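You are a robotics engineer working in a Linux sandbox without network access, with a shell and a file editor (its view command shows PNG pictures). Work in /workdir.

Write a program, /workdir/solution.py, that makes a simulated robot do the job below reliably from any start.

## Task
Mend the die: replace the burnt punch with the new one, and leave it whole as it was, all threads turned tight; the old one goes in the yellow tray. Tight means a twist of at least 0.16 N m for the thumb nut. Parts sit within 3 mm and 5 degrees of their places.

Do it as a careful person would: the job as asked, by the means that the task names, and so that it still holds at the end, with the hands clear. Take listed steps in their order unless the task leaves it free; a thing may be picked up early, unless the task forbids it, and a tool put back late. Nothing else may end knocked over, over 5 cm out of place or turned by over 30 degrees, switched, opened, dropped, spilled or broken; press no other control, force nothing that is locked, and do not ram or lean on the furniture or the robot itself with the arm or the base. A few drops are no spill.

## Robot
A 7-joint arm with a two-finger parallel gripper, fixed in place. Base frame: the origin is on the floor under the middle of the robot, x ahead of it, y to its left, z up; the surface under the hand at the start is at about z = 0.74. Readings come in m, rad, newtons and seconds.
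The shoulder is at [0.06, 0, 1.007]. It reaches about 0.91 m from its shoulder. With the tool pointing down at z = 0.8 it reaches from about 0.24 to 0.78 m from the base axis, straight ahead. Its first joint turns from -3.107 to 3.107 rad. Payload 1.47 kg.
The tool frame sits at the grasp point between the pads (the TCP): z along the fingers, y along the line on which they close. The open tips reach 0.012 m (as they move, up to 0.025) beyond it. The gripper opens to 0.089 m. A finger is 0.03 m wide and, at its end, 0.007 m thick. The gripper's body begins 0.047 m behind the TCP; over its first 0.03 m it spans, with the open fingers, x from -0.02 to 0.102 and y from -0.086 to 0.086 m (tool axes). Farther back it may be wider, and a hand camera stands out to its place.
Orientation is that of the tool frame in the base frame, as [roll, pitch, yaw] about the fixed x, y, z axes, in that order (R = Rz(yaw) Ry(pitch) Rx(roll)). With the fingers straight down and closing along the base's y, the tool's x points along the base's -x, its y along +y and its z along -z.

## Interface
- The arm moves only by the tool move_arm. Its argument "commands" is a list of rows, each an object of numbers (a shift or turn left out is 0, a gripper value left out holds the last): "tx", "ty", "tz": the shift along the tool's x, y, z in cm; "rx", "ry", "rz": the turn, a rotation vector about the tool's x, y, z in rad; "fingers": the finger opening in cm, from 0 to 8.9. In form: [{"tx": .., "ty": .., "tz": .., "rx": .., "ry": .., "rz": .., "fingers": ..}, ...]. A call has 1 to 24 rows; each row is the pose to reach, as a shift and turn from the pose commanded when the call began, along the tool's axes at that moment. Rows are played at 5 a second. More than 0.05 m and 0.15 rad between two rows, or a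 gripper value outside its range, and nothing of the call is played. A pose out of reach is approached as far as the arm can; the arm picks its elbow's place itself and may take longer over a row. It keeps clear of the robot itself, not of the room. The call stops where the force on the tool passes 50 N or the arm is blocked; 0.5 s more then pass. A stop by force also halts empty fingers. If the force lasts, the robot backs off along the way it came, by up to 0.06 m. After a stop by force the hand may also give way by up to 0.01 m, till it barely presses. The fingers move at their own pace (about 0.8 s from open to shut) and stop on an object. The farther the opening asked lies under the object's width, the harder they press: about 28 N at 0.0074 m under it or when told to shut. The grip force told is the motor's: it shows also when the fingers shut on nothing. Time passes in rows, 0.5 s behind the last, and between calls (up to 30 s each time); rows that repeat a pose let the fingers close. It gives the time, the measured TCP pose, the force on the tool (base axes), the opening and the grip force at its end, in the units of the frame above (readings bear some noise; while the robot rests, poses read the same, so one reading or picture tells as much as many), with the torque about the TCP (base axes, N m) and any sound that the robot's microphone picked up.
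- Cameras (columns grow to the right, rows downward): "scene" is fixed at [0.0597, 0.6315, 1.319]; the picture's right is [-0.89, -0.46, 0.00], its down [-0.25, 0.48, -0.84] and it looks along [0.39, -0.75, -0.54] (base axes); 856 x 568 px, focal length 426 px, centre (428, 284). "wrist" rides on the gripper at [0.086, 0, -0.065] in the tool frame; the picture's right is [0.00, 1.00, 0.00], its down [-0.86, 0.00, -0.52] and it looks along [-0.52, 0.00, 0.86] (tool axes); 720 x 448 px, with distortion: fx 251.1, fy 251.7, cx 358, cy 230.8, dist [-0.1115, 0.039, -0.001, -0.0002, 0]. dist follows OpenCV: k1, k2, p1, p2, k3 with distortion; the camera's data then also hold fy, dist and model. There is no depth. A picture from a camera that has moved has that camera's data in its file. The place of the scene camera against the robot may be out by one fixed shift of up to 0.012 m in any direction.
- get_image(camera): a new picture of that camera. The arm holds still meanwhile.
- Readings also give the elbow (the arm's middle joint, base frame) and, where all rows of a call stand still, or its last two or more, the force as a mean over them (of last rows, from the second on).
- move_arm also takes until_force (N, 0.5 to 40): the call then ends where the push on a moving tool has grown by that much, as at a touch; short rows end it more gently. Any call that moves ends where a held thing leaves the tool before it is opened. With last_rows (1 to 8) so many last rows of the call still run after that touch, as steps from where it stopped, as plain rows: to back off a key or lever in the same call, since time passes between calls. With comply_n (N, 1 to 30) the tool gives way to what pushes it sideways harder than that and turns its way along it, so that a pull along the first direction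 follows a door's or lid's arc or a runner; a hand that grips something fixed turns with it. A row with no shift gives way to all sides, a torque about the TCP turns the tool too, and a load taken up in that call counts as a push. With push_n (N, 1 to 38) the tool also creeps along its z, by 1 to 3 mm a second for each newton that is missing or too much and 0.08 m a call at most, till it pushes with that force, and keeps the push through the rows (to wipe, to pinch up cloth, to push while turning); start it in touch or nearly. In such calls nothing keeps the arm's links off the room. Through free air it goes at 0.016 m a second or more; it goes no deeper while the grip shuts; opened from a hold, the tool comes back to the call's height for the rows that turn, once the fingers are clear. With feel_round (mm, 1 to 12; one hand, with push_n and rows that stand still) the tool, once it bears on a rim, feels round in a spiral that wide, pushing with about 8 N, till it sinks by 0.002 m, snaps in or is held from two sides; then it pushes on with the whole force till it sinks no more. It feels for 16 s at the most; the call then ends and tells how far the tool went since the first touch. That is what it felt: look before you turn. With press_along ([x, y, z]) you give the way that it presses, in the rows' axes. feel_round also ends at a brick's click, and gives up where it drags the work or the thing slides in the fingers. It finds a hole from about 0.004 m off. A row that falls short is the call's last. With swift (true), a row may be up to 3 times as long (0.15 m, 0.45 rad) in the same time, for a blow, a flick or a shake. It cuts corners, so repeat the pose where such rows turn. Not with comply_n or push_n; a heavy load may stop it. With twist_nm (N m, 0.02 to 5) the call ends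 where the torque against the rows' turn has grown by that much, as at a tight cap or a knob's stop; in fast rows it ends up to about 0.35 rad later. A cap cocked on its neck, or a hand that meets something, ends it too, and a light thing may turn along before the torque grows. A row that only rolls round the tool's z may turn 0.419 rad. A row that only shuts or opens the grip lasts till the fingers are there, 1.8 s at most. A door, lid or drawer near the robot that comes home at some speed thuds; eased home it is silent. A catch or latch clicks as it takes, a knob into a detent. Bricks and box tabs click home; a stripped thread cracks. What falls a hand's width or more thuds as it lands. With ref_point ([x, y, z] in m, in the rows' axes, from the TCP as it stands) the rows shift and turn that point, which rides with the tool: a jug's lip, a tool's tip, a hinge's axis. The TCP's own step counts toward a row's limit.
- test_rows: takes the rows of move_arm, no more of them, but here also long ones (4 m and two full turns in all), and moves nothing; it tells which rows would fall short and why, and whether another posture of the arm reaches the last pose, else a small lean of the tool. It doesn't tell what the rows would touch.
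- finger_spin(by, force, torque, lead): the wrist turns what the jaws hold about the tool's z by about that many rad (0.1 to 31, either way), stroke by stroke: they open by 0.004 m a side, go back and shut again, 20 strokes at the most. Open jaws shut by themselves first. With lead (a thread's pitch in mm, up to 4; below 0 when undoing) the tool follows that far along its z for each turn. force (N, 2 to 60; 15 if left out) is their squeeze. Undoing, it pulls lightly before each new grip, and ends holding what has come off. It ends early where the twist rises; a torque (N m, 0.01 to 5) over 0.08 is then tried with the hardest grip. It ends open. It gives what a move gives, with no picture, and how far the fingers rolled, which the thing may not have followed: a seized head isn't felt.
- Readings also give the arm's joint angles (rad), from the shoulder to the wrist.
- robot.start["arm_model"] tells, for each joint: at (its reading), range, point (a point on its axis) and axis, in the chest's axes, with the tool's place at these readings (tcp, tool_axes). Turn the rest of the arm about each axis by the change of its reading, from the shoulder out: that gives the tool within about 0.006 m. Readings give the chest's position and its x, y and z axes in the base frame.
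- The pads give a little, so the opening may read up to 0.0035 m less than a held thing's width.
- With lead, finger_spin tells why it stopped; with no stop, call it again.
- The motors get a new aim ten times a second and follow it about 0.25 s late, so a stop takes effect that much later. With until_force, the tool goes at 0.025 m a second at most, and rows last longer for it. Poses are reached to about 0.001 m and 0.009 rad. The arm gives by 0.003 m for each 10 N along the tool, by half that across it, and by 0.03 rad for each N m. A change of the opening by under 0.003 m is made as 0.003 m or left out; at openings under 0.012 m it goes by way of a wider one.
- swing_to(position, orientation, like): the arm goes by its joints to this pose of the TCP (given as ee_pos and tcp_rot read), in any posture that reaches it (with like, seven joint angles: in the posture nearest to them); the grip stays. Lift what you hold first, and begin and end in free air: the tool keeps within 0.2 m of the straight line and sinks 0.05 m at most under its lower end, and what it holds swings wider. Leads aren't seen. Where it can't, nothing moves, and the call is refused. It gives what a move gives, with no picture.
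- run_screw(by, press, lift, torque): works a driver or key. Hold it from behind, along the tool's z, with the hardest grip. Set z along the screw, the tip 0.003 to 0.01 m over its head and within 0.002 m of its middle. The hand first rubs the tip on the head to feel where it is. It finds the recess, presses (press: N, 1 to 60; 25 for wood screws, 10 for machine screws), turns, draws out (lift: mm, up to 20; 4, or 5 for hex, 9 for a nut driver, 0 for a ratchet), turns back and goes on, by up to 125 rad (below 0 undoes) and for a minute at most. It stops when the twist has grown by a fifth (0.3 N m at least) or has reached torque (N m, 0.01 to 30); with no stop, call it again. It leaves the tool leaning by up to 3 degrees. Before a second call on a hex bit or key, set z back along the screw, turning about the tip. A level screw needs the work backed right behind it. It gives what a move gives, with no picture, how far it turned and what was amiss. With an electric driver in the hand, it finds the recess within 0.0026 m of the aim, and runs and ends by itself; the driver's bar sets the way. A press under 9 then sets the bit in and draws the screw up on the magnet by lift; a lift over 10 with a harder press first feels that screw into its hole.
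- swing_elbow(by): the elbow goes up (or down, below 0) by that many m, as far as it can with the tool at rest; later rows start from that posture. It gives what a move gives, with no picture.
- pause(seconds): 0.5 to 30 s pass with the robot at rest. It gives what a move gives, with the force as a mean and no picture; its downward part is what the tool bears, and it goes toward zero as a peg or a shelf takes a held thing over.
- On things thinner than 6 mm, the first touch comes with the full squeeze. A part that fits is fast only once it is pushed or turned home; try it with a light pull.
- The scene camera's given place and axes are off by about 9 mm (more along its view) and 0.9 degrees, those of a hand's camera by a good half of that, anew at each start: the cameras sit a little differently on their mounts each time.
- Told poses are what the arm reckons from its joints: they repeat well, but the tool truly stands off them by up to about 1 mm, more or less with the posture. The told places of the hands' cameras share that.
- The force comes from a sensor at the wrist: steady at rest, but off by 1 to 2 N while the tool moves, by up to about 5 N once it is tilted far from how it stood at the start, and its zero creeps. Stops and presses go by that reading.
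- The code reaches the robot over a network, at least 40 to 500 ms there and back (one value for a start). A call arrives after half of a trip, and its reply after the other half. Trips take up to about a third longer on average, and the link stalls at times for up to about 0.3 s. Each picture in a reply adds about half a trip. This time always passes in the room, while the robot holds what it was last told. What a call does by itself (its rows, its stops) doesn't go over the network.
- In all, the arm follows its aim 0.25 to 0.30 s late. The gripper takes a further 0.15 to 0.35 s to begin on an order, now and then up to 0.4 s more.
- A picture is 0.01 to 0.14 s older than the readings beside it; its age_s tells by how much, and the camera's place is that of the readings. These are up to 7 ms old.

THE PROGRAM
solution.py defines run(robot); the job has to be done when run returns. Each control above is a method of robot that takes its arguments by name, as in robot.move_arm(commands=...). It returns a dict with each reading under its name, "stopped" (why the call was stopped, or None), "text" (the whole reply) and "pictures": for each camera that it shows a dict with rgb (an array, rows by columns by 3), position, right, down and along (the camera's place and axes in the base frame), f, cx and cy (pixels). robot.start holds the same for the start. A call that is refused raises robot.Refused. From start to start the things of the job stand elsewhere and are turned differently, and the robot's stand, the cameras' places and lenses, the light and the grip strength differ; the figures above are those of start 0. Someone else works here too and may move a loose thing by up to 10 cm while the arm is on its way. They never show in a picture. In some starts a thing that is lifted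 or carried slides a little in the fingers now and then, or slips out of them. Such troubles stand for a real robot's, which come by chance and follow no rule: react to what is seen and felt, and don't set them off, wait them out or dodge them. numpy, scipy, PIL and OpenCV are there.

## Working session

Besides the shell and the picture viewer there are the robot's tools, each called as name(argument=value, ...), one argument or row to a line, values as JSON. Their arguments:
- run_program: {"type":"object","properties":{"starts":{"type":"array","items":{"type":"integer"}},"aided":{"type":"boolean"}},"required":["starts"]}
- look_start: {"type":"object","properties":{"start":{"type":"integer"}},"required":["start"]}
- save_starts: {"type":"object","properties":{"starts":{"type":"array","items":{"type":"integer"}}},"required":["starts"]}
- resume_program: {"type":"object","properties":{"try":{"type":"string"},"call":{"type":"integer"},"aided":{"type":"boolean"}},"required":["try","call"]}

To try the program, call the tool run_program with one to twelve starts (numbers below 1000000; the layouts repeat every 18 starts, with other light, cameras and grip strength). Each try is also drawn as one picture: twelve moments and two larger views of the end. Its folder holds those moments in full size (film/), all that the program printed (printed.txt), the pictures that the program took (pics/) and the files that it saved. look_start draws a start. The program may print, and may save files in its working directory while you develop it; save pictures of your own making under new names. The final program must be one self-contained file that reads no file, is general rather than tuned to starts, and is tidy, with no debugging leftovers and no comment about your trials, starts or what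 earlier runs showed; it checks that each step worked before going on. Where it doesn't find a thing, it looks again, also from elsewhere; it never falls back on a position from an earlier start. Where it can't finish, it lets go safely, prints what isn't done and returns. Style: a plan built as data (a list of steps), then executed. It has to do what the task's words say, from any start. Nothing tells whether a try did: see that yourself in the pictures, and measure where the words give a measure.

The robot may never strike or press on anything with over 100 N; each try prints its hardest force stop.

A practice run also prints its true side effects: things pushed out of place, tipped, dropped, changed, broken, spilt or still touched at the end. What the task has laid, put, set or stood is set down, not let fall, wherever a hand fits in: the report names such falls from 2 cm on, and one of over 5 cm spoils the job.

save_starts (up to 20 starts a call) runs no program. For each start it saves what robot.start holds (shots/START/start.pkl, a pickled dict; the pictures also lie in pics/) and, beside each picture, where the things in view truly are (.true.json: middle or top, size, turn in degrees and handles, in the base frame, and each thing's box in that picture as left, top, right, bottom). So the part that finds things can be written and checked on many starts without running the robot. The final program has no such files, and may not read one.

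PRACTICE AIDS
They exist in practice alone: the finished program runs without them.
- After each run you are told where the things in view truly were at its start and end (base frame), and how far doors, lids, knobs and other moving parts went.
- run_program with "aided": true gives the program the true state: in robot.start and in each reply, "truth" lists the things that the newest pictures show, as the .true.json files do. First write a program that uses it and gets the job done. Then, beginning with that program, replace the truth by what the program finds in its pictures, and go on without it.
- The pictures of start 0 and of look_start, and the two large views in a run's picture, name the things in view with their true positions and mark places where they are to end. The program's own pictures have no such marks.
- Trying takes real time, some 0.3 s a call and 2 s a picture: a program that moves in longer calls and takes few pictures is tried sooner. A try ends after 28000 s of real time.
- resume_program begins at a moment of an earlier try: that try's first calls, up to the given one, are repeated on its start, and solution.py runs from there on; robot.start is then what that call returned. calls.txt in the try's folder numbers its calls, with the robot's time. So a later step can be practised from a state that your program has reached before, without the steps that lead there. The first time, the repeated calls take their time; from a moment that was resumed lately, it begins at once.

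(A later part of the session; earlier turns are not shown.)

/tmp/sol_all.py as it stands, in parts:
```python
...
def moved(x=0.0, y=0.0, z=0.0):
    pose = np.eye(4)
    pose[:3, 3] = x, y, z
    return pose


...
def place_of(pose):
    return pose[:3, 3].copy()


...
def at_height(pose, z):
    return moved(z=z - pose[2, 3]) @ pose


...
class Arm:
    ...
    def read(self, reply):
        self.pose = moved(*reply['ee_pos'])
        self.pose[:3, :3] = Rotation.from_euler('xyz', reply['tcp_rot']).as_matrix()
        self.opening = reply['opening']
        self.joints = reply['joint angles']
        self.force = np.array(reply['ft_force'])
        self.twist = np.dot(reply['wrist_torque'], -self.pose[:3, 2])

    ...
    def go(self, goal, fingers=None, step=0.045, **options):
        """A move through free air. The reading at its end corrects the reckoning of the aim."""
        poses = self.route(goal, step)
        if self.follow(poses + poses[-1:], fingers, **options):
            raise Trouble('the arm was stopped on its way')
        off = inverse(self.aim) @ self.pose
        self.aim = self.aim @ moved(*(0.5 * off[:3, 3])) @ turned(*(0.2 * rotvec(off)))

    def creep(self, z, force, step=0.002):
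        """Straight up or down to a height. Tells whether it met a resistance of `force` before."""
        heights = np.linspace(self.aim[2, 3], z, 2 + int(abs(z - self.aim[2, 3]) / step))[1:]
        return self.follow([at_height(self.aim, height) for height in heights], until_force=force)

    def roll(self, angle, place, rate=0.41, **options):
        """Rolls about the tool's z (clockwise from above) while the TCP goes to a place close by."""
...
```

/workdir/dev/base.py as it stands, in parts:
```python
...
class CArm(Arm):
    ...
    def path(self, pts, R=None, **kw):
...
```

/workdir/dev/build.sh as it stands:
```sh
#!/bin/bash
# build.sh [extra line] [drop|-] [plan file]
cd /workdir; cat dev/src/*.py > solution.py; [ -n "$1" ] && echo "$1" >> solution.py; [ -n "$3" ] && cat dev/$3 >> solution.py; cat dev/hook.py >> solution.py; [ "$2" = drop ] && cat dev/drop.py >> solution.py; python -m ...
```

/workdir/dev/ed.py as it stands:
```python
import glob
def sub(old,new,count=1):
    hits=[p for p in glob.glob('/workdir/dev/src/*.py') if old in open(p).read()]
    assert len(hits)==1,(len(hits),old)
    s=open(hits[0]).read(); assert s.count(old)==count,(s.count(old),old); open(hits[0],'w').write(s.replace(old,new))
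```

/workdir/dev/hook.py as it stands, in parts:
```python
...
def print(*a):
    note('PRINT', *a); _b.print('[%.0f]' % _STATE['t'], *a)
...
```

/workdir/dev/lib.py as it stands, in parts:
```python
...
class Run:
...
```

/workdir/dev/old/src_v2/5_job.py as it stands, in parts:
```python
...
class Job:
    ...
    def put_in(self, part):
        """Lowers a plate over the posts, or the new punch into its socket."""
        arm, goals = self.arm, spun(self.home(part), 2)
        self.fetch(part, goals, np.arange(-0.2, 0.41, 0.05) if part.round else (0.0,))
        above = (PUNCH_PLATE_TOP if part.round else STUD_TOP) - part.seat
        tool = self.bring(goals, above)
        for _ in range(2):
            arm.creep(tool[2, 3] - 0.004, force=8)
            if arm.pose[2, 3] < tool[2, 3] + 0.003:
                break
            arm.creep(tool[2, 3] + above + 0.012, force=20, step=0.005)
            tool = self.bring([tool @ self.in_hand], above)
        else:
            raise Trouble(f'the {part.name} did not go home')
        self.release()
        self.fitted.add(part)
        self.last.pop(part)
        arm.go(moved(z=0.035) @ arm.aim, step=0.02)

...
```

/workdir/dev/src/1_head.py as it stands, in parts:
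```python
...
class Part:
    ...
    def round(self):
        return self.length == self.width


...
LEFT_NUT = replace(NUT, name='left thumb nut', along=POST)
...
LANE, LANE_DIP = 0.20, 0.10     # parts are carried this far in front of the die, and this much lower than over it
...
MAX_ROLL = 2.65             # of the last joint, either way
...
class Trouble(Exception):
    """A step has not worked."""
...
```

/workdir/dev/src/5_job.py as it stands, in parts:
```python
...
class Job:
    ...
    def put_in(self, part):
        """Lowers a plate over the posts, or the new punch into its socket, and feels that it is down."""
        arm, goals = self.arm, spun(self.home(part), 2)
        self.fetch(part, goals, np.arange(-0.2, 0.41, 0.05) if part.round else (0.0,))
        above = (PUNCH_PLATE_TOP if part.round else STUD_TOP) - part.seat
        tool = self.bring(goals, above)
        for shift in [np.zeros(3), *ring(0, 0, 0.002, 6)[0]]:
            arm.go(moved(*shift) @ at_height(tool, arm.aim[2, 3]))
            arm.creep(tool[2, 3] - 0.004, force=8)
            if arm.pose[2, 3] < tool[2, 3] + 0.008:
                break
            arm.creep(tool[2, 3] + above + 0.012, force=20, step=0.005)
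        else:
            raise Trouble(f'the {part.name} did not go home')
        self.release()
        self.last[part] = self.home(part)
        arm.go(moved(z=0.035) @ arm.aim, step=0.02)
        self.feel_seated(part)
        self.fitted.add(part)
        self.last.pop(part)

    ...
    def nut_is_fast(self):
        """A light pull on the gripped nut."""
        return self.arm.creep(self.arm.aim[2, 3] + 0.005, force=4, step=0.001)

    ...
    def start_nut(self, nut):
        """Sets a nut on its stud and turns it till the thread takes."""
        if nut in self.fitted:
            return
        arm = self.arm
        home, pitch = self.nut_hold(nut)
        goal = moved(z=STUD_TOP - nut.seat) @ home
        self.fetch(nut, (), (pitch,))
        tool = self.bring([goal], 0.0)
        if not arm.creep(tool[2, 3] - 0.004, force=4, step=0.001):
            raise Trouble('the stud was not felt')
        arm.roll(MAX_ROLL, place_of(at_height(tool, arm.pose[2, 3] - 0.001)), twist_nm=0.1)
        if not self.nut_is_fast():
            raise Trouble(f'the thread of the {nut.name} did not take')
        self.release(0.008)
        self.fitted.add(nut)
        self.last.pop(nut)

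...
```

```bash
cd /workdir; sed -n '/== put the new punch in/,/== put the backing/p' runs/029_start20/notes.txt | cut -c1-200; sed -n '/== start the right/,/== turn the right/p' runs/029_start20/notes.txt | cut -c1-200; cd dev; cat > t.py <<'E'
from lib import *
r=Run('029_start20')
for i,l in enumerate(r.log):
    t=l[2].get('time',0)
    if l[0]=='move_arm' and (440<t<485 or 975<t<1012): k=l[2]; print(i,t,k['ee_pos'],k['tcp_rot'],k['ft_force'],k['wrist_torque'],k['opening'],{a:b for a,b in l[1].items() if a!='commands'},(k['stopped'] or '')[:40])
E
python t.py
```

```text
[ 422 #210] == put the new punch in
[ 426 #212]    sight new punch -> [<new punch [ 0.4977 -0.0052  0.7408]/[0. 0. 0.] 2.20>, <new punch(side) [0.4992 0.0008 0.7408]/[ 0.  0. 84.] 0.79>] 
[ 432 #214]    sight new punch -> [<new punch [ 0.4977 -0.0049  0.7408]/[0. 0. 0.] 2.20>] 
[ 432 #214]    find new punch -> <new punch [ 0.4977 -0.0049  0.7408]/[0. 0. 0.] 2.20> 
[ 432 #214]    best_hold <new punch [ 0.4977 -0.0049  0.7408]/[0. 0. 0.] 2.20> -> [ 0.4977 -0.0049  0.8088]/[180.   0.   0.] 
[ 458 #225]    bring -> [0.6101 0.1945 0.8677]/[180.   0.  90.] [-0.0004  0.      0.0679]/[180.   0.   0.]
[ 521 #252] PRINT put the new punch in: the new punch did not go home
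[ 534 #257]    free_place new punch -> None {'right thumb nut': [0.23, 0.22], 'left thumb nut': [0.17, 0.18], 'top plate': [0.0, 0.23], 'backing bar': [0.0, 0.14], 'new punch': [-0.17, 0.14]}
[ 541 #260]    bring -> [0.4704 0.0702 0.8087]/[180.    0.    9.7] [-0.0004  0.      0.0679]/[180.   0.   0.]
[ 545 #262]    release -> None z 0.8195
[ 549 #266]    sight new punch -> [<new punch [0.4704 0.071  0.7408]/[0. 0. 0.] 2.20>, <new punch(side) [0.47   0.0657 0.7408]/[  0.   0. -96.] 0.79>] 
[ 556 #268]    sight new punch -> [<new punch [0.4702 0.0708 0.7408]/[0. 0. 0.] 2.20>] 
[ 556 #268]    find new punch -> <new punch [0.4702 0.0708 0.7408]/[0. 0. 0.] 2.20> 
[ 556 #268]    best_hold <new punch [0.4702 0.0708 0.7408]/[0. 0. 0.] 2.20> -> [0.4702 0.0708 0.8088]/[180.   0.   0.] 
[ 583 #279]    bring -> [0.6101 0.1937 0.8675]/[180.   -0.1  90. ] [0.0002 0.     0.0677]/[180.   -0.1   0. ]
[ 593 #283]    release -> None z 0.8678
[ 603 #288]    touch new punch -> 0.0004 
[ 603 #288] == put the backing bar back
[ 964 #443] == start the right thumb nut
[ 968 #446]    sight right thumb nut -> [<right thumb nut [0.3911 0.4706 0.7408]/[0. 0. 0.] 2.10>, <thumb nut(side) [0.3903 0.4762 0.7408]/[  0.   0. 100.] 0.99>] 
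[ 972 #448]    sight right thumb nut -> [<right thumb nut [0.391  0.4701 0.7408]/[0. 0. 0.] 2.10>, <thumb nut(side) [0.3956 0.4676 0.7408]/[  0.   0. 152.] 0.99>] 
[ 972 #448]    find right thumb nut -> <right thumb nut [0.391  0.4701 0.7408]/[0. 0. 0.] 2.10> 
[ 972 #448]    best_hold <right thumb nut [0.391  0.4701 0.7408]/[0. 0. 0.] 2.10> -> [0.391  0.4701 0.7678]/[180.   0. -90.] 
[1003 #461]    bring -> [0.6104 0.1522 0.9175]/[180.   -0.1  15.5] [-0.0005  0.      0.0272]/[180.   -0.1   0. ]
[1010 #464]    nut_is_fast -> False 
[1010 #464] PRINT start the right thumb nut: the thread of the right thumb nut did not take
[1021 #468]    bring -> [0.3907 0.47   0.768 ]/[180.   -0.1 -31. ] [-0.0005  0.      0.0272]/[180.   -0.1   0. ]
[1026 #471]    release -> None z 0.7676
[1033 #475]    sight right thumb nut -> [<right thumb nut [0.3904 0.47   0.7408]/[0. 0. 0.] 2.12>, <thumb nut(side) [0.3918 0.4642 0.7408]/[  0.   0. 100.] 0.99>] 
[1039 #477]    sight right thumb nut -> [<right thumb nut [0.3904 0.47   0.7408]/[0. 0. 0.] 2.08>, <thumb nut(side) [0.3919 0.476  0.7408]/[ 0.  0. 80.] 0.99>] 
[1039 #477]    find right thumb nut -> <right thumb nut [0.3904 0.47   0.7408]/[0. 0. 0.] 2.08> 
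[1039 #477]    best_hold <right thumb nut [0.3904 0.47   0.7408]/[0. 0. 0.] 2.08> -> [0.3904 0.47   0.7678]/[180.   0. -90.] 
[1070 #490]    bring -> [0.6098 0.152  0.9177]/[180.    0.   15.5] [0.0002 0.     0.0274]/[180.   0.   0.]
[1077 #493]    nut_is_fast -> True 
[1078 #494]    release -> None z 0.9175
[1078 #494] == turn the right thumb nut tight
215 441.1 [0.497, -0.0049, 0.8489] [3.141, 0.0, 0.0] [0.1, -0.1, -0.2] [0.0, 0.02, 0.0] 0.04 {'until_force': 10} 
217 442.5 [0.4985, -0.0048, 0.8491] [3.141, 0.0, 0.0] [0.0, -0.3, -0.2] [0.04, -0.01, 0.0] 0.04 {} 
218 445.4 [0.4981, -0.0046, 0.8086] [3.141, 0.0, 0.0] [0.3, -0.1, -0.2] [0.01, 0.05, -0.01] 0.04 {'until_force': 5} 
220 447.2 [0.4981, -0.0046, 0.8087] [3.141, 0.0, 0.0] [0.4, -0.1, -0.1] [0.03, 0.03, -0.02] 0.0216 {} 
221 448.6 [0.4979, -0.0047, 0.8234] [-3.142, 0.002, 0.0] [0.2, -0.1, -1.3] [0.01, 0.03, -0.02] 0.0216 {'until_force': 20} 
222 450.6 [0.4977, -0.0044, 0.987] [-3.142, 0.0, 0.0] [0.3, -0.1, -1.3] [0.0, 0.04, -0.02] 0.0216 {} 
223 454.7 [0.6101, 0.1949, 0.9859] [-3.138, -0.004, 1.569] [0.1, -0.1, -1.3] [0.01, 0.02, -0.02] 0.0216 {} 
224 458.2 [0.6099, 0.1946, 0.92] [-3.138, -0.004, 1.569] [0.3, 0.0, -1.3] [-0.02, 0.04, -0.01] 0.0216 {'until_force': 10} 
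225 459.4 [0.6099, 0.1946, 0.9195] [-3.138, -0.004, 1.569] [0.2, 0.0, -1.2] [-0.01, 0.03, -0.01] 0.0216 {} 
226 464.0 [0.61, 0.1945, 0.8796] [-3.14, 0.005, 1.567] [0.1, 0.2, -1.2] [0.01, 0.01, -0.01] 0.0216 {'until_force': 8} 
227 465.5 [0.6104, 0.1947, 0.879] [-3.14, 0.003, 1.567] [-0.3, 0.4, 0.0] [0.01, 0.05, -0.02] 0.0216 {'until_force': 8} stopped in row 5: the force on the tool 
228 468.0 [0.6101, 0.1944, 0.9199] [-3.14, 0.005, 1.569] [0.2, 0.2, -1.3] [-0.04, 0.04, -0.01] 0.0216 {'until_force': 20} 
229 469.2 [0.6122, 0.1942, 0.9196] [-3.14, 0.005, 1.567] [0.1, 0.0, -1.4] [-0.01, 0.01, -0.01] 0.0216 {} 
230 473.8 [0.612, 0.1942, 0.8799] [-3.138, 0.003, 1.569] [-1.1, 1.3, -0.1] [0.04, 0.08, -0.03] 0.0216 {'until_force': 8} 
231 475.2 [0.6119, 0.1943, 0.8789] [-3.14, 0.004, 1.567] [-0.4, 0.4, 0.0] [0.02, 0.04, -0.03] 0.0216 {'until_force': 8} stopped in row 4: the force on the tool 
232 477.7 [0.612, 0.194, 0.92] [-3.14, 0.005, 1.569] [0.2, -0.1, -1.3] [0.0, 0.04, -0.01] 0.0216 {'until_force': 20} 
233 478.9 [0.6112, 0.1958, 0.9199] [-3.14, 0.005, 1.569] [0.2, -0.1, -1.3] [0.01, 0.03, -0.03] 0.0216 {} 
234 483.5 [0.6109, 0.1955, 0.8806] [-3.14, 0.005, 1.567] [0.3, 0.1, -1.1] [-0.03, 0.04, -0.01] 0.0216 {'until_force': 8} 
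448 977.9 [0.3835, 0.4603, 0.9451] [-3.142, 0.0, -1.222] [0.1, -0.3, 0.1] [0.04, 0.03, -0.01] 0.0496 {} 
449 979.5 [0.3904, 0.4697, 0.9435] [3.138, 0.0, -1.566] [0.4, 0.2, 0.1] [-0.02, 0.06, -0.01] 0.0496 {} 
450 985.8 [0.3903, 0.4704, 0.8075] [3.14, -0.002, -1.566] [0.5, 0.0, 0.1] [-0.01, 0.06, -0.01] 0.0496 {'until_force': 10} 
452 987.3 [0.3903, 0.4704, 0.8077] [3.14, 0.0, -1.566] [0.4, 0.0, 0.1] [0.0, 0.06, 0.0] 0.0496 {} 
453 990.0 [0.391, 0.4698, 0.7678] [3.14, -0.002, -1.566] [0.4, 0.0, 0.2] [-0.01, 0.05, -0.02] 0.0496 {'until_force': 5} 
455 991.8 [0.391, 0.4697, 0.768] [3.14, -0.002, -1.566] [0.6, 0.0, 0.2] [-0.02, 0.06, -0.02] 0.032 {} 
456 993.2 [0.3905, 0.4696, 0.7826] [3.14, 0.0, -1.566] [0.5, 0.0, -0.9] [0.0, 0.07, -0.02] 0.032 {'until_force': 20} 
457 994.6 [0.3906, 0.4695, 0.846] [3.14, 0.0, -1.566] [0.4, 0.1, -0.9] [-0.02, 0.08, 0.0] 0.032 {} 
458 999.1 [0.4104, 0.152, 0.8466] [3.138, 0.0, 0.263] [0.4, 0.2, -0.8] [-0.02, 0.05, 0.0] 0.032 {} 
459 1001.3 [0.611, 0.1523, 0.9454] [3.138, 0.0, 0.263] [0.4, 0.0, -0.7] [0.0, 0.06, -0.02] 0.032 {} 
460 1002.8 [0.6102, 0.1522, 0.9297] [3.138, 0.0, 0.273] [0.5, 0.1, -0.8] [-0.01, 0.06, -0.01] 0.032 {'until_force': 10} 
461 1006.2 [0.6108, 0.1523, 0.9186] [3.136, -0.009, 0.273] [2.9, 0.3, -0.7] [0.0, 0.0, -0.01] 0.032 {'until_force': 4} stopped in row 14: the force on the tool
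462 1008.4 [0.61, 0.1516, 0.9166] [3.14, 0.002, -2.375] [-0.3, -0.5, -1.6] [-0.01, 0.04, -0.03] 0.032 {'twist_nm': 0.1} 
463 1010.2 [0.6104, 0.1523, 0.9229] [3.14, 0.004, -2.38] [0.5, 0.1, -0.9] [-0.01, 0.06, -0.02] 0.032 {'until_force': 4} 
464 1011.4 [0.6105, 0.1517, 0.9456] [3.14, 0.004, -2.38] [0.6, 0.0, -0.7] [0.0, 0.07, -0.01] 0.032 {} 
```

```bash
cd /workdir/dev; cat > t.py <<'E'
from lib import *
import re
n=0
for d in sorted(glob.glob('/workdir/runs/02[4-9]*')):
    if not os.path.exists(d+'/notes.txt'): continue
    txt=open(d+'/notes.txt').read()
    if 'calib [' not in txt: continue
    r=Run(os.path.basename(d))
    for i,l in enumerate(r.log):
        if l[0]=='move_arm' and l[1].get('twist_nm') and r.log[i-1][1].get('until_force')==4 and r.log[i+1][1].get('until_force')==4:
            a,b,c=r.log[i-1][2],l[2],r.log[i+1][2]
            stud=min(r.nuts,key=lambda p:np.linalg.norm(p[:2]-a['ee_pos'][:2]))
            print(os.path.basename(d)[:11].ljust(11),'contact z %.1f'%(1000*(a['ee_pos'][2]-r.bench)),a['ft_force'],'after %.1f'%(1000*(b['ee_pos'][2]-r.bench)),b['ft_force'],'tw',b['wrist_torque'][2],'took' if c['stopped'] else 'NO')
E
python t.py
```

```text
024_start1  contact z 176.9 [0.2, 0.3, 0.4] after 176.4 [0.3, 0.1, 0.1] tw -0.02 took
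024_start1  contact z 176.9 [0.0, -0.6, -0.1] after 176.5 [-0.5, -1.4, -0.5] tw -0.01 took
024_start13 contact z 176.1 [0.1, 0.2, -0.6] after 175.0 [0.5, 1.9, -0.6] tw -0.02 took
024_start13 contact z 176.5 [0.1, 0.3, 0.2] after 176.0 [2.5, 2.0, -1.1] tw 0.02 took
024_start17 contact z 176.6 [-0.3, -0.6, 0.3] after 175.7 [-0.8, -0.1, 0.6] tw 0.02 took
024_start17 contact z 176.1 [-0.4, -0.4, 0.3] after 175.3 [-1.5, -3.3, 0.2] tw 0.0 took
025_start10 contact z 176.7 [-0.4, -0.8, -0.3] after 176.2 [-0.3, -0.8, -1.1] tw 0.0 took
025_start10 contact z 176.6 [-0.1, -1.0, -1.0] after 176.1 [-0.3, -0.6, -1.1] tw -0.02 took
025_start12 contact z 176.4 [-0.3, 0.3, 0.7] after 175.9 [-0.2, 0.7, 0.7] tw 0.03 took
025_start12 contact z 176.5 [0.7, -0.1, 0.5] after 176.0 [-0.4, 0.4, 0.8] tw -0.01 took
025_start14 contact z 176.5 [-0.1, 0.3, 0.7] after 175.7 [5.8, -1.9, -0.9] tw 0.03 took
025_start14 contact z 176.5 [-0.2, 0.0, 0.2] after 176.0 [-2.7, 2.7, 0.7] tw 0.03 took
025_start3  contact z 175.2 [-1.0, 1.4, -1.1] after 174.7 [-0.9, 3.1, -1.1] tw -0.02 took
025_start3  contact z 176.2 [-0.8, 1.1, 0.3] after 175.9 [-3.1, 0.3, 0.2] tw 0.0 took
025_start7  contact z 177.1 [1.6, 0.4, -3.1] after 176.6 [0.1, -0.8, -3.0] tw 0.01 took
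025_start7  contact z 176.5 [0.2, -0.7, -0.1] after 175.9 [2.9, 0.3, -1.4] tw 0.02 took
026_start0  contact z 176.4 [0.1, 0.2, -0.1] after 176.0 [-4.5, 1.6, 0.7] tw 0.03 took
026_start0  contact z 175.3 [-0.9, 0.5, -0.5] after 174.8 [-0.8, 0.1, -0.7] tw -0.02 took
026_start11 contact z 176.4 [0.0, -0.9, 1.4] after 176.0 [-0.3, -0.5, 0.3] tw -0.01 took
026_start11 contact z 176.8 [-0.4, -1.4, 1.4] after 176.4 [-0.1, -3.4, 0.7] tw 0.0 took
026_start9  contact z 175.8 [-0.1, -0.6, -0.1] after 175.2 [-2.4, 1.2, 0.4] tw 0.03 took
026_start9  contact z 176.7 [0.1, -1.1, 0.5] after 175.9 [-0.3, -0.4, -0.1] tw -0.01 took
027_start1  contact z 176.4 [-0.1, 0.2, 0.3] after 176.0 [2.6, 1.7, -0.7] tw 0.01 took
027_start1  contact z 176.4 [-0.4, -0.8, 0.0] after 176.0 [-2.1, -1.9, 0.1] tw 0.02 took
027_start16 contact z 176.5 [0.4, -0.3, 1.0] after 176.0 [0.6, -0.1, 0.4] tw 0.03 took
027_start16 contact z 176.7 [-1.1, 0.6, 0.6] after 176.0 [0.2, -0.8, 0.2] tw 0.03 took
027_start4  contact z 176.0 [-0.2, -0.2, 0.6] after 175.5 [-1.8, -2.7, 1.7] tw 0.02 took
027_start4  contact z 176.4 [-0.4, 0.3, 0.6] after 175.9 [-4.3, -0.1, 1.2] tw 0.02 took
027_start6  contact z 175.9 [-0.5, -0.4, -0.6] after 175.4 [0.6, -0.5, -0.2] tw -0.02 took
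027_start6  contact z 176.6 [0.3, -0.4, 0.6] after 176.1 [0.6, 0.3, 0.1] tw -0.02 took
029_start0  contact z 175.1 [0.3, 0.0, -0.3] after 174.8 [-0.4, 0.4, -0.3] tw -0.01 took
029_start0  contact z 176.9 [-0.2, -0.1, 0.5] after 176.5 [3.8, -2.0, -1.1] tw 0.04 took
029_start20 contact z 176.7 [0.2, -0.1, 0.6] after 176.3 [0.6, -0.9, -0.1] tw -0.04 took
029_start20 contact z 177.8 [2.9, 0.3, -0.7] after 175.8 [-0.3, -0.5, -1.6] tw -0.03 NO
029_start20 contact z 177.2 [0.6, 0.0, 0.4] after 176.7 [3.1, 0.7, -0.7] tw 0.02 took
029_start33 contact z 176.5 [0.4, -0.1, 0.3] after 175.0 [0.0, 0.6, -0.5] tw -0.04 took
029_start33 contact z 175.6 [0.4, 0.2, -0.3] after 175.1 [-2.0, -0.1, 0.4] tw 0.03 took
029_start42 contact z 176.7 [0.4, -0.3, 0.5] after 176.2 [3.7, -1.8, -0.2] tw -0.02 took
029_start42 contact z 176.5 [0.6, -0.1, 0.2] after 175.7 [2.8, -2.7, -0.3] tw -0.02 took
```

```bash
cd /workdir/dev; cat > e6.py <<'E'
from ed import sub
sub('''            if arm.pose[2, 3] < tool[2, 3] + 0.008:
                break''','''            if arm.pose[2, 3] < tool[2, 3] + max(0.008, part.shank / 2):      # it may have slid in the fingers
                break''')
sub('''        if not arm.creep(tool[2, 3] - 0.004, force=4, step=0.001):
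            raise Trouble('the stud was not felt')
        arm.roll(MAX_ROLL, place_of(at_height(tool, arm.pose[2, 3] - 0.001)), twist_nm=0.1)
        if not self.nut_is_fast():
            raise Trouble(f'the thread of the {nut.name} did not take')
''','''        for _ in range(2):
            if not arm.creep(tool[2, 3] - 0.004, force=4, step=0.001):
                raise Trouble('the stud was not felt')
            arm.roll(MAX_ROLL, place_of(at_height(tool, arm.pose[2, 3] - 0.001)), twist_nm=0.1)
            if self.nut_is_fast():
                break
            arm.go(moved(z=0.012) @ tool)
        else:
            raise Trouble(f'the thread of the {nut.name} did not take')
''')
E
python e6.py; ./build.sh "DROP_SEED=5; DROP_ROWS=(3,42); DROP_CHANCE={'nut':1.0}" drop
```

```text
1445 solution.py
```

run_program(
  starts=[0,2,5,9,13,17],
  aided=true,
)

```text
start 0: the program ran to its end; ended at 1170 s after 533 calls; force stops 0; side effects: none; picture: runs/030_start0/film.png
truly, at the start (base frame, m): flange pilot middle [0.601, -0.262, 0.775], turned -135.0 degrees; punch plate middle [0.601, -0.262, 0.832], turned -135.0 degrees; black backing bar middle [0.601, -0.262, 0.862], turned -135.0 degrees; blue top plate middle [0.601, -0.262, 0.874], turned -135.0 degrees; silver punch middle [0.634, -0.229, 0.828], turned -135.0 degrees; new punch middle [0.488, -0.432, 0.769], turned 18.0 degrees; die anvil middle [0.634, -0.229, 0.771], turned -135.0 degrees; die spring middle [0.663, -0.2, 0.797], turned -135.0 degrees; die anvil middle [0.568, -0.294, 0.771], turned -135.0 degrees; die spring middle [0.539, -0.324, 0.797], turned -135.0 degrees; thumb nut middle [0.663, -0.2, 0.891], turned -135.0 degrees; thumb nut middle [0.539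, -0.324, 0.891], turned -135.0 degrees; burnt punch middle [0.568, -0.294, 0.828], turned -135.0 degrees; tape measure middle [0.304, -0.276, 0.773], turned -136.0 degrees; green solenoid valve middle [0.258, -0.506, 0.765], turned -133.0 degrees; blue solenoid valve middle [0.208, -0.555, 0.765], turned -138.0 degrees
truly, at the end (base frame, m): flange pilot middle [0.601, -0.262, 0.775], turned -135.0 degrees; punch plate middle [0.601, -0.262, 0.832], turned -135.0 degrees; black backing bar middle [0.602, -0.262, 0.862], turned -135.0 degrees; blue top plate middle [0.602, -0.262, 0.874], turned -135.0 degrees; silver punch middle [0.634, -0.229, 0.828], turned -135.0 degrees; new punch middle [0.569, -0.295, 0.828], turned 108.0 degrees; die anvil middle [0.634, -0.229, 0.771], turned -135.0 degrees; die spring middle [0.663, -0.2, 0.797], turned -135.0 degrees; die anvil middle [0.568, -0.294, 0.771], turned -135.0 degrees; die spring middle [0.539, -0.324, 0.797], turned -135.0 degrees; thumb nut middle [0.663, -0.2, 0.891], turned -153.0 degrees; thumb nut middle [0.539, -0.324, 0.891], turned -162.0 degrees; burnt punch middle [0.813, -0.229, 0.773], turned -16.0 degrees; yellow tray top [0.831, -0.213, 0.744], turned -137.0 degrees; yellow tray middle [0.831, -0.213, 0.757], turned -137.0 degrees; leaflet middle [0.647, -0.492, 0.873], turned -132.0 degrees
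[177] take off the right thumb nut: the right thumb nut slipped out of the fingers
[249] take off the right thumb nut: the right thumb nut slipped out of the fingers
[309] take off the right thumb nut: the right thumb nut slipped out of the fingers
[797] start the left thumb nut: the left thumb nut slipped out of the fingers
[987] start the right thumb nut: the right thumb nut slipped out of the fingers
[1168] The die is mended.

start 2: the program ran to its end; ended at 1189 s after 488 calls; force stops 0; side effects: none; picture: runs/030_start2/film.png
truly, at the start (base frame, m): flange pilot middle [0.61, 0.24, 0.775], turned -90.0 degrees; punch plate middle [0.61, 0.24, 0.832], turned -90.0 degrees; black backing bar middle [0.61, 0.24, 0.862], turned -90.0 degrees; blue top plate middle [0.61, 0.24, 0.874], turned -90.0 degrees; silver punch middle [0.61, 0.286, 0.828], turned -90.0 degrees; new punch middle [0.497, -0.005, 0.769], turned -99.0 degrees; die anvil middle [0.61, 0.286, 0.771], turned -90.0 degrees; die spring middle [0.61, 0.328, 0.797], turned -90.0 degrees; die anvil middle [0.61, 0.194, 0.771], turned -90.0 degrees; die spring middle [0.61, 0.152, 0.797], turned -90.0 degrees; thumb nut middle [0.61, 0.328, 0.891], turned -90.0 degrees; thumb nut middle [0.61, 0.152, 0.891], turned -90.0 degrees; burnt punch middle [0.61, 0.194, 0.828], turned -90.0 degrees; yellow tray top [0.598, 0.518, 0.744], turned -64.0 degrees
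truly, at the end (base frame, m): flange pilot middle [0.61, 0.24, 0.775], turned -90.0 degrees; punch plate middle [0.61, 0.24, 0.832], turned -90.0 degrees; black backing bar middle [0.61, 0.241, 0.862], turned -90.0 degrees; blue top plate middle [0.61, 0.241, 0.874], turned -90.0 degrees; silver punch middle [0.61, 0.286, 0.828], turned -90.0 degrees; new punch middle [0.611, 0.195, 0.828], turned -99.0 degrees; die anvil middle [0.61, 0.286, 0.771], turned -90.0 degrees; die spring middle [0.61, 0.328, 0.797], turned -90.0 degrees; die anvil middle [0.61, 0.194, 0.771], turned -90.0 degrees; die spring middle [0.61, 0.152, 0.797], turned -90.0 degrees; thumb nut middle [0.61, 0.328, 0.891], turned -111.0 degrees; thumb nut middle [0.61, 0.152, 0.891], turned -36.0 degrees; burnt punch middle [0.587, 0.512, 0.773], turned -119.0 degrees; yellow tray top [0.598, 0.518, 0.744], turned -64.0 degrees; yellow tray middle [0.598, 0.518, 0.757], turned -64.0 degrees; leaflet middle [0.85, 0.335, 0.873], turned -84.0 degrees
[339] take off the left thumb nut: the left thumb nut slipped out of the fingers
[751] start the left thumb nut: the left thumb nut slipped out of the fingers
[987] start the right thumb nut: the right thumb nut slipped out of the fingers
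[1186] The die is mended.

start 5: the program ran to its end; ended at 1511 s after 640 calls; force stops 0; side effects: none; picture: runs/030_start5/film.png
truly, at the start (base frame, m): flange pilot middle [0.601, -0.403, 0.775], turned -135.0 degrees; punch plate middle [0.601, -0.403, 0.832], turned -135.0 degrees; black backing bar middle [0.601, -0.403, 0.862], turned -135.0 degrees; blue top plate middle [0.601, -0.403, 0.874], turned -135.0 degrees; silver punch middle [0.633, -0.371, 0.828], turned -135.0 degrees; new punch middle [0.546, -0.592, 0.769], turned 6.0 degrees; die anvil middle [0.633, -0.371, 0.771], turned -135.0 degrees; die spring middle [0.663, -0.341, 0.797], turned -135.0 degrees; die anvil middle [0.568, -0.436, 0.771], turned -135.0 degrees; die spring middle [0.539, -0.465, 0.797], turned -135.0 degrees; thumb nut middle [0.663, -0.341, 0.891], turned -135.0 degrees; thumb nut middle [0.539, -0.465, 0.891], turned -135.0 degrees; burnt punch middle [0.568, -0.436, 0.828], turned -135.0 degrees; yellow tray top [0.726, -0.206, 0.744], turned -128.0 degrees; tape measure middle [0.304, -0.417, 0.773], turned -136.0 degrees; green solenoid valve middle [0.258, -0.647, 0.765], turned -133.0 degrees
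truly, at the end (base frame, m): flange pilot middle [0.601, -0.403, 0.775], turned -135.0 degrees; punch plate middle [0.601, -0.403, 0.832], turned -135.0 degrees; black backing bar middle [0.602, -0.403, 0.862], turned -135.0 degrees; blue top plate middle [0.602, -0.403, 0.874], turned -135.0 degrees; silver punch middle [0.634, -0.371, 0.828], turned -135.0 degrees; new punch middle [0.569, -0.437, 0.828], turned -100.0 degrees; die anvil middle [0.633, -0.371, 0.771], turned -135.0 degrees; die spring middle [0.663, -0.341, 0.797], turned -135.0 degrees; die anvil middle [0.568, -0.436, 0.771], turned -135.0 degrees; die spring middle [0.539, -0.465, 0.797], turned -135.0 degrees; thumb nut middle [0.663, -0.341, 0.891], turned 17.0 degrees; thumb nut middle [0.539, -0.465, 0.891], turned 174.0 degrees; burnt punch middle [0.726, -0.207, 0.773], turned -129.0 degrees; yellow tray top [0.726, -0.206, 0.744], turned -128.0 degrees; yellow tray middle [0.726, -0.206, 0.757], turned -128.0 degrees
[195] take off the right thumb nut: the right thumb nut slipped out of the fingers
[640] put the backing bar back: the backing bar slipped out of the fingers
[816] start the left thumb nut: the left thumb nut slipped out of the fingers
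[1185] start the right thumb nut: the right thumb nut slipped out of the fingers
[1509] The die is mended.

start 9: the program ran to its end; ended at 1256 s after 556 calls; force stops 0; side effects: none; picture: runs/030_start9/film.png
truly, at the start (base frame, m): flange pilot middle [0.53, -0.403, 0.775], turned -135.0 degrees; punch plate middle [0.53, -0.403, 0.832], turned -135.0 degrees; black backing bar middle [0.53, -0.403, 0.862], turned -135.0 degrees; blue top plate middle [0.53, -0.403, 0.874], turned -135.0 degrees; silver punch middle [0.563, -0.371, 0.828], turned -135.0 degrees; new punch middle [0.397, -0.597, 0.769], turned -83.0 degrees; die anvil middle [0.563, -0.371, 0.771], turned -135.0 degrees; die spring middle [0.592, -0.341, 0.797], turned -135.0 degrees; die anvil middle [0.498, -0.436, 0.771], turned -135.0 degrees; die spring middle [0.468, -0.465, 0.797], turned -135.0 degrees; thumb nut middle [0.592, -0.341, 0.891], turned -135.0 degrees; thumb nut middle [0.468, -0.465, 0.891], turned -135.0 degrees; burnt punch middle [0.498, -0.436, 0.828], turned -135.0 degrees; yellow tray top [0.739, -0.256, 0.744], turned -142.0 degrees; tape measure middle [0.233, -0.417, 0.773], turned -136.0 degrees
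truly, at the end (base frame, m): flange pilot middle [0.53, -0.403, 0.775], turned -135.0 degrees; punch plate middle [0.53, -0.403, 0.832], turned -135.0 degrees; black backing bar middle [0.531, -0.403, 0.862], turned -135.0 degrees; blue top plate middle [0.531, -0.403, 0.874], turned -135.0 degrees; silver punch middle [0.563, -0.371, 0.828], turned -135.0 degrees; new punch middle [0.499, -0.436, 0.828], turned -24.0 degrees; die anvil middle [0.563, -0.371, 0.771], turned -135.0 degrees; die spring middle [0.592, -0.341, 0.797], turned -135.0 degrees; die anvil middle [0.498, -0.436, 0.771], turned -135.0 degrees; die spring middle [0.468, -0.465, 0.797], turned -135.0 degrees; thumb nut middle [0.592, -0.341, 0.891], turned -77.0 degrees; thumb nut middle [0.468, -0.465, 0.891], turned 26.0 degrees; burnt punch middle [0.732, -0.248, 0.773], turned -149.0 degrees; yellow tray top [0.739, -0.256, 0.744], turned -142.0 degrees; yellow tray middle [0.739, -0.256, 0.757], turned -142.0 degrees
[184] take off the right thumb nut: the right thumb nut slipped out of the fingers
[379] take off the left thumb nut: the left thumb nut slipped out of the fingers
[764] start the left thumb nut: the left thumb nut slipped out of the fingers
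[992] start the right thumb nut: the right thumb nut slipped out of the fingers
[1254] The die is mended.

start 13: the program ran to its end; ended at 1284 s after 575 calls; force stops 0; side effects: none; picture: runs/030_start13/film.png
truly, at the start (base frame, m): flange pilot middle [0.66, 0.29, 0.775], turned -90.0 degrees; punch plate middle [0.66, 0.29, 0.832], turned -90.0 degrees; black backing bar middle [0.66, 0.29, 0.862], turned -90.0 degrees; blue top plate middle [0.66, 0.29, 0.874], turned -90.0 degrees; silver punch middle [0.66, 0.336, 0.828], turned -90.0 degrees; new punch middle [0.671, 0.076, 0.769], turned 135.0 degrees; die anvil middle [0.66, 0.336, 0.771], turned -90.0 degrees; die spring middle [0.66, 0.378, 0.797], turned -90.0 degrees; die anvil middle [0.66, 0.244, 0.771], turned -90.0 degrees; die spring middle [0.66, 0.202, 0.797], turned -90.0 degrees; thumb nut middle [0.66, 0.378, 0.891], turned -90.0 degrees; thumb nut middle [0.66, 0.202, 0.891], turned -90.0 degrees; burnt punch middle [0.66, 0.244, 0.828], turned -90.0 degrees; yellow tray top [0.647, 0.573, 0.744], turned -105.0 degrees
truly, at the end (base frame, m): flange pilot middle [0.66, 0.29, 0.775], turned -90.0 degrees; punch plate middle [0.66, 0.29, 0.832], turned -90.0 degrees; black backing bar middle [0.66, 0.291, 0.862], turned -90.0 degrees; blue top plate middle [0.66, 0.29, 0.874], turned -90.0 degrees; silver punch middle [0.66, 0.336, 0.828], turned -90.0 degrees; new punch middle [0.661, 0.244, 0.828], turned 116.0 degrees; die anvil middle [0.66, 0.336, 0.771], turned -90.0 degrees; die spring middle [0.66, 0.378, 0.797], turned -90.0 degrees; die anvil middle [0.66, 0.244, 0.771], turned -90.0 degrees; die spring middle [0.66, 0.202, 0.797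], turned -90.0 degrees; thumb nut middle [0.66, 0.378, 0.891], turned -92.0 degrees; thumb nut middle [0.66, 0.202, 0.891], turned 108.0 degrees; burnt punch middle [0.641, 0.548, 0.773], turned 44.0 degrees; yellow tray top [0.647, 0.573, 0.744], turned -105.0 degrees; yellow tray middle [0.647, 0.573, 0.757], turned -105.0 degrees
[182] take off the right thumb nut: the right thumb nut slipped out of the fingers
[381] take off the left thumb nut: the left thumb nut slipped out of the fingers
[550] put the new punch in: the new punch slipped out of the fingers
[887] start the left thumb nut: the left thumb nut slipped out of the fingers
[1108] start the right thumb nut: the right thumb nut slipped out of the fingers
[1282] The die is mended.

start 17: the program ran to its end; ended at 1227 s after 573 calls; force stops 0; side effects: none; picture: runs/030_start17/film.png
truly, at the start (base frame, m): flange pilot middle [0.61, 0.24, 0.775], turned -90.0 degrees; punch plate middle [0.61, 0.24, 0.832], turned -90.0 degrees; black backing bar middle [0.61, 0.24, 0.862], turned -90.0 degrees; blue top plate middle [0.61, 0.24, 0.874], turned -90.0 degrees; silver punch middle [0.61, 0.286, 0.828], turned -90.0 degrees; new punch middle [0.551, 0.189, 0.769], turned -37.0 degrees; die anvil middle [0.61, 0.286, 0.771], turned -90.0 degrees; die spring middle [0.61, 0.328, 0.797], turned -90.0 degrees; die anvil middle [0.61, 0.194, 0.771], turned -90.0 degrees; die spring middle [0.61, 0.152, 0.797], turned -90.0 degrees; thumb nut middle [0.61, 0.328, 0.891], turned -90.0 degrees; thumb nut middle [0.61, 0.152, 0.891], turned -90.0 degrees; burnt punch middle [0.61, 0.194, 0.828], turned -90.0 degrees; yellow tray top [0.554, 0.482, 0.744], turned -125.0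 degrees; tape measure middle [0.41, 0.02, 0.773], turned -91.0 degrees; green solenoid valve middle [0.54, -0.175, 0.765], turned -88.0 degrees
truly, at the end (base frame, m): flange pilot middle [0.61, 0.24, 0.775], turned -90.0 degrees; punch plate middle [0.61, 0.24, 0.832], turned -90.0 degrees; black backing bar middle [0.61, 0.241, 0.862], turned -90.0 degrees; blue top plate middle [0.61, 0.24, 0.874], turned -90.0 degrees; silver punch middle [0.61, 0.286, 0.828], turned -90.0 degrees; new punch middle [0.611, 0.194, 0.828], turned -112.0 degrees; die anvil middle [0.61, 0.286, 0.771], turned -90.0 degrees; die spring middle [0.61, 0.328, 0.797], turned -90.0 degrees; die anvil middle [0.61, 0.194, 0.771], turned -90.0 degrees; die spring middle [0.61, 0.152, 0.797], turned -90.0 degrees; thumb nut middle [0.61, 0.328, 0.891], turned 40.0 degrees; thumb nut middle [0.61, 0.152, 0.891], turned -121.0 degrees; burnt punch middle [0.556, 0.486, 0.773], turned -68.0 degrees; yellow tray top [0.557, 0.487, 0.744], turned -127.0 degrees; yellow tray middle [0.557, 0.487, 0.757], turned -127.0 degrees
[183] take off the right thumb nut: the right thumb nut slipped out of the fingers
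[369] take off the left thumb nut: the left thumb nut slipped out of the fingers
[733] start the left thumb nut: the left thumb nut slipped out of the fingers
[1047] start the right thumb nut: the right thumb nut slipped out of the fingers
[1225] The die is mended.
```

```bash
cd /workdir/dev; python t20.py | grep ^030; sed -n '/== start the left/,/== turn the left/p' ../runs/030_start5/notes.txt | grep -v "sight.*-> \[\]"| cut -c1-170 | head -40; cat > t.py <<'E'
from lib import *
r=Run('030_start17'); prev=None
for i,l in enumerate(r.log):
    t=[x for x in l[2].get('truth',[]) if x['name']=='yellow tray' and 'centre' in x]
    if t and l[0]=='get_image':
        c=np.round(t[0]['centre'],3).tolist()
        if c!=prev: print(i,l[2].get('time'),c)
        prev=c
E
python t.py
```

```text
030_start0 natural take off the right thumb [-0.088  0.201  0.105] -> ([-0.087, 0.186, 0.009], 0) 0.015
030_start0 DELIB take off the right thumb [0.158 0.189 0.105] -> ([0.103, 0.179, 0.009], 0) 0.056
030_start0 natural take off the right thumb [0.24  0.19  0.105] -> ([0.243, 0.187, 0.009], 0) 0.004
030_start0 DELIB start the left thumb nut [ 0.088 -0.     0.205] -> ([0.088, -0.0, 0.158], 0) 0.0
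030_start0 DELIB start the right thumb nu [-0.066  0.199  0.105] -> ([-0.114, 0.153, 0.009], 0) 0.067
030_start13 DELIB take off the right thumb [-0.088  0.12   0.145] -> ([-0.1, 0.299, 0.01], 0) 0.179
030_start13 DELIB take off the left thumb  [0.16  0.17  0.054] -> ([0.175, 0.19, 0.01], 0) 0.025
030_start13 DELIB start the left thumb nut [0.087 0.001 0.205] -> ([0.09, 0.02, 0.151], 0) 0.019
030_start13 DELIB start the right thumb nu [-0.069  0.2    0.105] -> ([-0.027, 0.202, 0.01], 0) 0.041
030_start17 DELIB take off the right thumb [-0.088  0.16   0.125] -> ([-0.086, 0.152, 0.008], 0) 0.009
030_start17 DELIB take off the left thumb  [0.123 0.191 0.105] -> ([0.095, 0.198, 0.008], 0) 0.029
030_start17 DELIB start the left thumb nut [0.09  0.2   0.105] -> ([0.19, 0.139, 0.008], 180) 0.118
030_start17 DELIB start the right thumb nu [0.155 0.203 0.105] -> ([0.174, 0.203, 0.008], 0) 0.019
030_start2 DELIB take off the left thumb  [0.17  0.17  0.105] -> ([0.169, 0.168, 0.008], 0) 0.002
030_start2 DELIB start the left thumb nut [0.169 0.168 0.042] -> ([0.168, 0.169, 0.008], 0) 0.001
030_start2 DELIB start the right thumb nu [0.052 0.204 0.105] -> ([0.002, 0.282, 0.008], 0) 0.093
030_start5 DELIB take off the right thumb [-0.002  0.195  0.105] -> ([-0.081, 0.2, 0.008], 0) 0.078
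030_start5 DELIB start the left thumb nut [0.139 0.188 0.105] -> ([0.139, 0.29, 0.008], 180) 0.101
030_start5 DELIB start the right thumb nu [0.138 0.186 0.105] -> ([0.15, 0.21, 0.008], 180) 0.027
030_start9 DELIB take off the right thumb [-0.088  0.2    0.105] -> ([-0.087, 0.194, 0.009], 0) 0.007
030_start9 DELIB take off the left thumb  [0.17  0.18  0.105] -> ([0.213, 0.179, 0.009], 180) 0.043
030_start9 DELIB start the left thumb nut [0.041 0.197 0.105] -> ([0.11, 0.222, 0.009], 0) 0.074
030_start9 DELIB start the right thumb nu [-0.038  0.198  0.105] -> ([0.037, 0.227, 0.009], 180) 0.08
[ 775 #328] == start the left thumb nut
[ 780 #331]    sight left thumb nut -> [<left thumb nut [ 0.5941 -0.1555  0.7414]/[0. 0. 0.] 2.20>, <thumb nut(side) [ 0.5943 -0.1617  0.7414]/[  0.   0. 100.] 0.99>] 
[ 786 #333]    sight left thumb nut -> [<left thumb nut [ 0.5941 -0.1555  0.7414]/[0. 0. 0.] 2.20>, <thumb nut(side) [ 0.5956 -0.1615  0.7414]/[  0.   0. 100.] 0.99>] 
[ 786 #333]    find left thumb nut -> <left thumb nut [ 0.5941 -0.1555  0.7414]/[0. 0. 0.] 2.20> 
[ 786 #333]    best_hold <left thumb nut [ 0.5941 -0.1555  0.7414]/[0. 0. 0.] 2.20> -> [ 0.5941 -0.1555  0.7684]/[-180.    0. -165.] 
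[ 816 #346] DROPPED left thumb nut die frame [0.139 0.188 0.105] opening 0.0
[ 816 #346] PRINT start the left thumb nut: the left thumb nut slipped out of the fingers
[ 822 #349]       TRUE ['thumb nut [0.139 0.29  0.008] tilt 180']
[ 822 #349]    sight left thumb nut -> [<left thumb nut [ 0.4972 -0.1014  0.7414]/[0. 0. 0.] 1.93>, <thumb nut(side) [ 0.4945 -0.106   0.7414]/[ 0.  0. 44.] 0.90>] 
[ 827 #351]    sight left thumb nut -> [<left thumb nut [ 0.4953 -0.1     0.7414]/[0. 0. 0.] 2.05>, <thumb nut(side) [ 0.4897 -0.0969  0.7414]/[  0.   0. 152.] 0.99>] 
[ 835 #354]    locate_hub -> <thumb nut(face) [ 0.4953 -0.1     0.7414]/[0. 0. 0.] 2.05> 
[ 835 #354]    find left thumb nut -> <thumb nut(face) [ 0.4953 -0.1     0.7414]/[0. 0. 0.] 2.05> 
[ 835 #354]    best_hold <thumb nut(face) [ 0.4953 -0.1     0.7414]/[0. 0. 0.] 2.05> -> [ 0.4879 -0.1074  0.7703]/[-180.    14.3 -135. ] 
[ 870 #368]    bring -> [ 0.6116 -0.4019  0.9112]/[180.   14.5 -36.1] [-0.003   0.      0.0306]/[180.   14.5   0. ]
[ 873 #370]    unwind -> None [-0.63  0.82 -0.    0.72  0.    1.53 -0.  ]
[ 882 #374]    release -> None z 0.9086
[ 884 #375]    tip_up thumb nut(face) -> None [-0.64  0.57  0.01  2.22  0.01 -0.97 -0.01]
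[ 887 #377]       TRUE ['thumb nut [0.006 0.005 0.155] tilt 90']
[ 887 #377]    sight left thumb nut -> [<left thumb nut [ 0.6044 -0.399   0.8824]/[0. 0. 0.] 1.45>, <thumb nut(side) [ 0.6012 -0.3968  0.8824]/[  0.   0. 144.] 1.19>] 
[ 893 #379]    sight left thumb nut -> [<thumb nut(side) [ 0.6029 -0.396   0.8824]/[  0.   0. 144.] 1.19>] 
[ 893 #379]    locate_hub -> <thumb nut(side) [ 0.6029 -0.396   0.8824]/[  0.   0. -36.] 1.19> 
[ 893 #379]    find left thumb nut -> <thumb nut(side) [ 0.6029 -0.396   0.8824]/[  0.   0. -36.] 1.19> 
[ 893 #379]    best_hold <thumb nut(side) [ 0.6029 -0.396   0.8824]/[  0.   0. -36.] 1.19> -> None 
[ 893 #379]    best_hold <thumb nut(side) [ 0.6029 -0.396   0.8824]/[  0.   0. -36.] 1.19> -> [ 0.6102 -0.4013  0.9089]/[180.   0. -36.] 
[ 896 #381]    free_place left thumb nut -> None {'right thumb nut': [0.25, 0.18], 'left thumb nut': [0.17, 0.18], 'top plate': [0.0, 0.23], 'backing bar': [0.0, 0.14]}
[ 918 #390]    bring -> [ 0.6031 -0.1583  0.768 ]/[180.   -0.1 -16.2] [-0.0092  0.      0.0266]/[180.   -0.1   0. ]
[ 923 #393]    release -> None z 0.7677
[ 929 #397]       TRUE ['thumb nut [0.17  0.18  0.014] tilt 90']
[ 929 #397]    sight left thumb nut -> [<thumb nut(side) [ 0.5958 -0.1572  0.7414]/[  0.   0. 164.] 1.17>, <thumb nut(side) [ 0.6003 -0.1482  0.7414]/[  0.   0. 156.] 0.8
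[ 934 #399]    sight left thumb nut -> [<thumb nut(side) [ 0.5958 -0.1557  0.7414]/[  0.   0. 164.] 1.17>] 
[ 934 #399]    locate_hub -> <thumb nut(side) [ 0.5958 -0.1557  0.7414]/[  0.   0. -16.] 1.17> 
[ 934 #399]    find left thumb nut -> <thumb nut(side) [ 0.5958 -0.1557  0.7414]/[  0.   0. -16.] 1.17> 
[ 934 #399]    best_hold <thumb nut(side) [ 0.5958 -0.1557  0.7414]/[  0.   0. -16.] 1.17> -> [ 0.6087 -0.1594  0.7698]/[180.   14.3 -16. ] 
[ 961 #411]    bring -> [ 0.6137 -0.4035  0.911 ]/[180.   14.2 -36.1] [-0.0058  0.      0.031 ]/[180.   14.2   0. ]
[ 970 #415]    release -> None z 0.9073
[ 972 #416]    tip_up thumb nut(side) -> None [-0.64  0.59  0.01  2.19 -0.   -0.96 -0.  ]
[ 976 #418]    sight left thumb nut -> [<left thumb nut [ 0.6039 -0.3964  0.8824]/[0. 0. 0.] 1.89>, <thumb nut(side) [ 0.6055 -0.3901  0.8824]/[ 0.  0. 72.] 0.95>] 
[ 981 #420]    sight left thumb nut -> [<left thumb nut [ 0.6034 -0.3964  0.8824]/[0. 0. 0.] 2.00>, <thumb nut(side) [ 0.6084 -0.3994  0.8824]/[  0.   0. 152.] 0.96>] 
[ 983 #422]    locate_hub -> <left thumb nut [ 0.6034 -0.3964  0.8824]/[0. 0. 0.] 2.00> 
[ 983 #422]    find left thumb nut -> <left thumb nut [ 0.6034 -0.3964  0.8824]/[0. 0. 0.] 2.00> 
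14 None [0.554, 0.482, 0.757]
351 None [0.557, 0.487, 0.757]
```

```bash
cd /workdir/dev; cat > e7.py <<'E'
from ed import sub
sub("LANE, LANE_DIP = 0.20, 0.10     # parts are carried this far in front of the die, and this much lower than over it",
    "LANE, LANE_DIP = 0.16, 0.10     # round parts go this far in front of the die, and this much lower than over it")
sub("RIGHT_NUT: (0.25, 0.18), LEFT_NUT: (0.17, 0.18),","RIGHT_NUT: (0.25, 0.17), LEFT_NUT: (0.17, 0.16),")
sub("if ahead > LANE - 0.05 else None","if ahead > LANE - 0.03 else None")
sub('''gently down to the goal. A held part
        is kept low where that can be done, so that it does not bounce far if it falls."""''','''gently down to the goal. A round
        part is kept low where that can be done, so that it does not bounce far if it falls."""''')
sub("if arm.held else (None, None)","if arm.held and arm.held.round else (None, None)")
E
python e7.py; ./build.sh "DROP_SEED=6; DROP_ROWS=(8,32); DROP_CHANCE={'bar':1.0,'plate':1.0,'punch':1.0}" drop
```

```text
1445 solution.py
```

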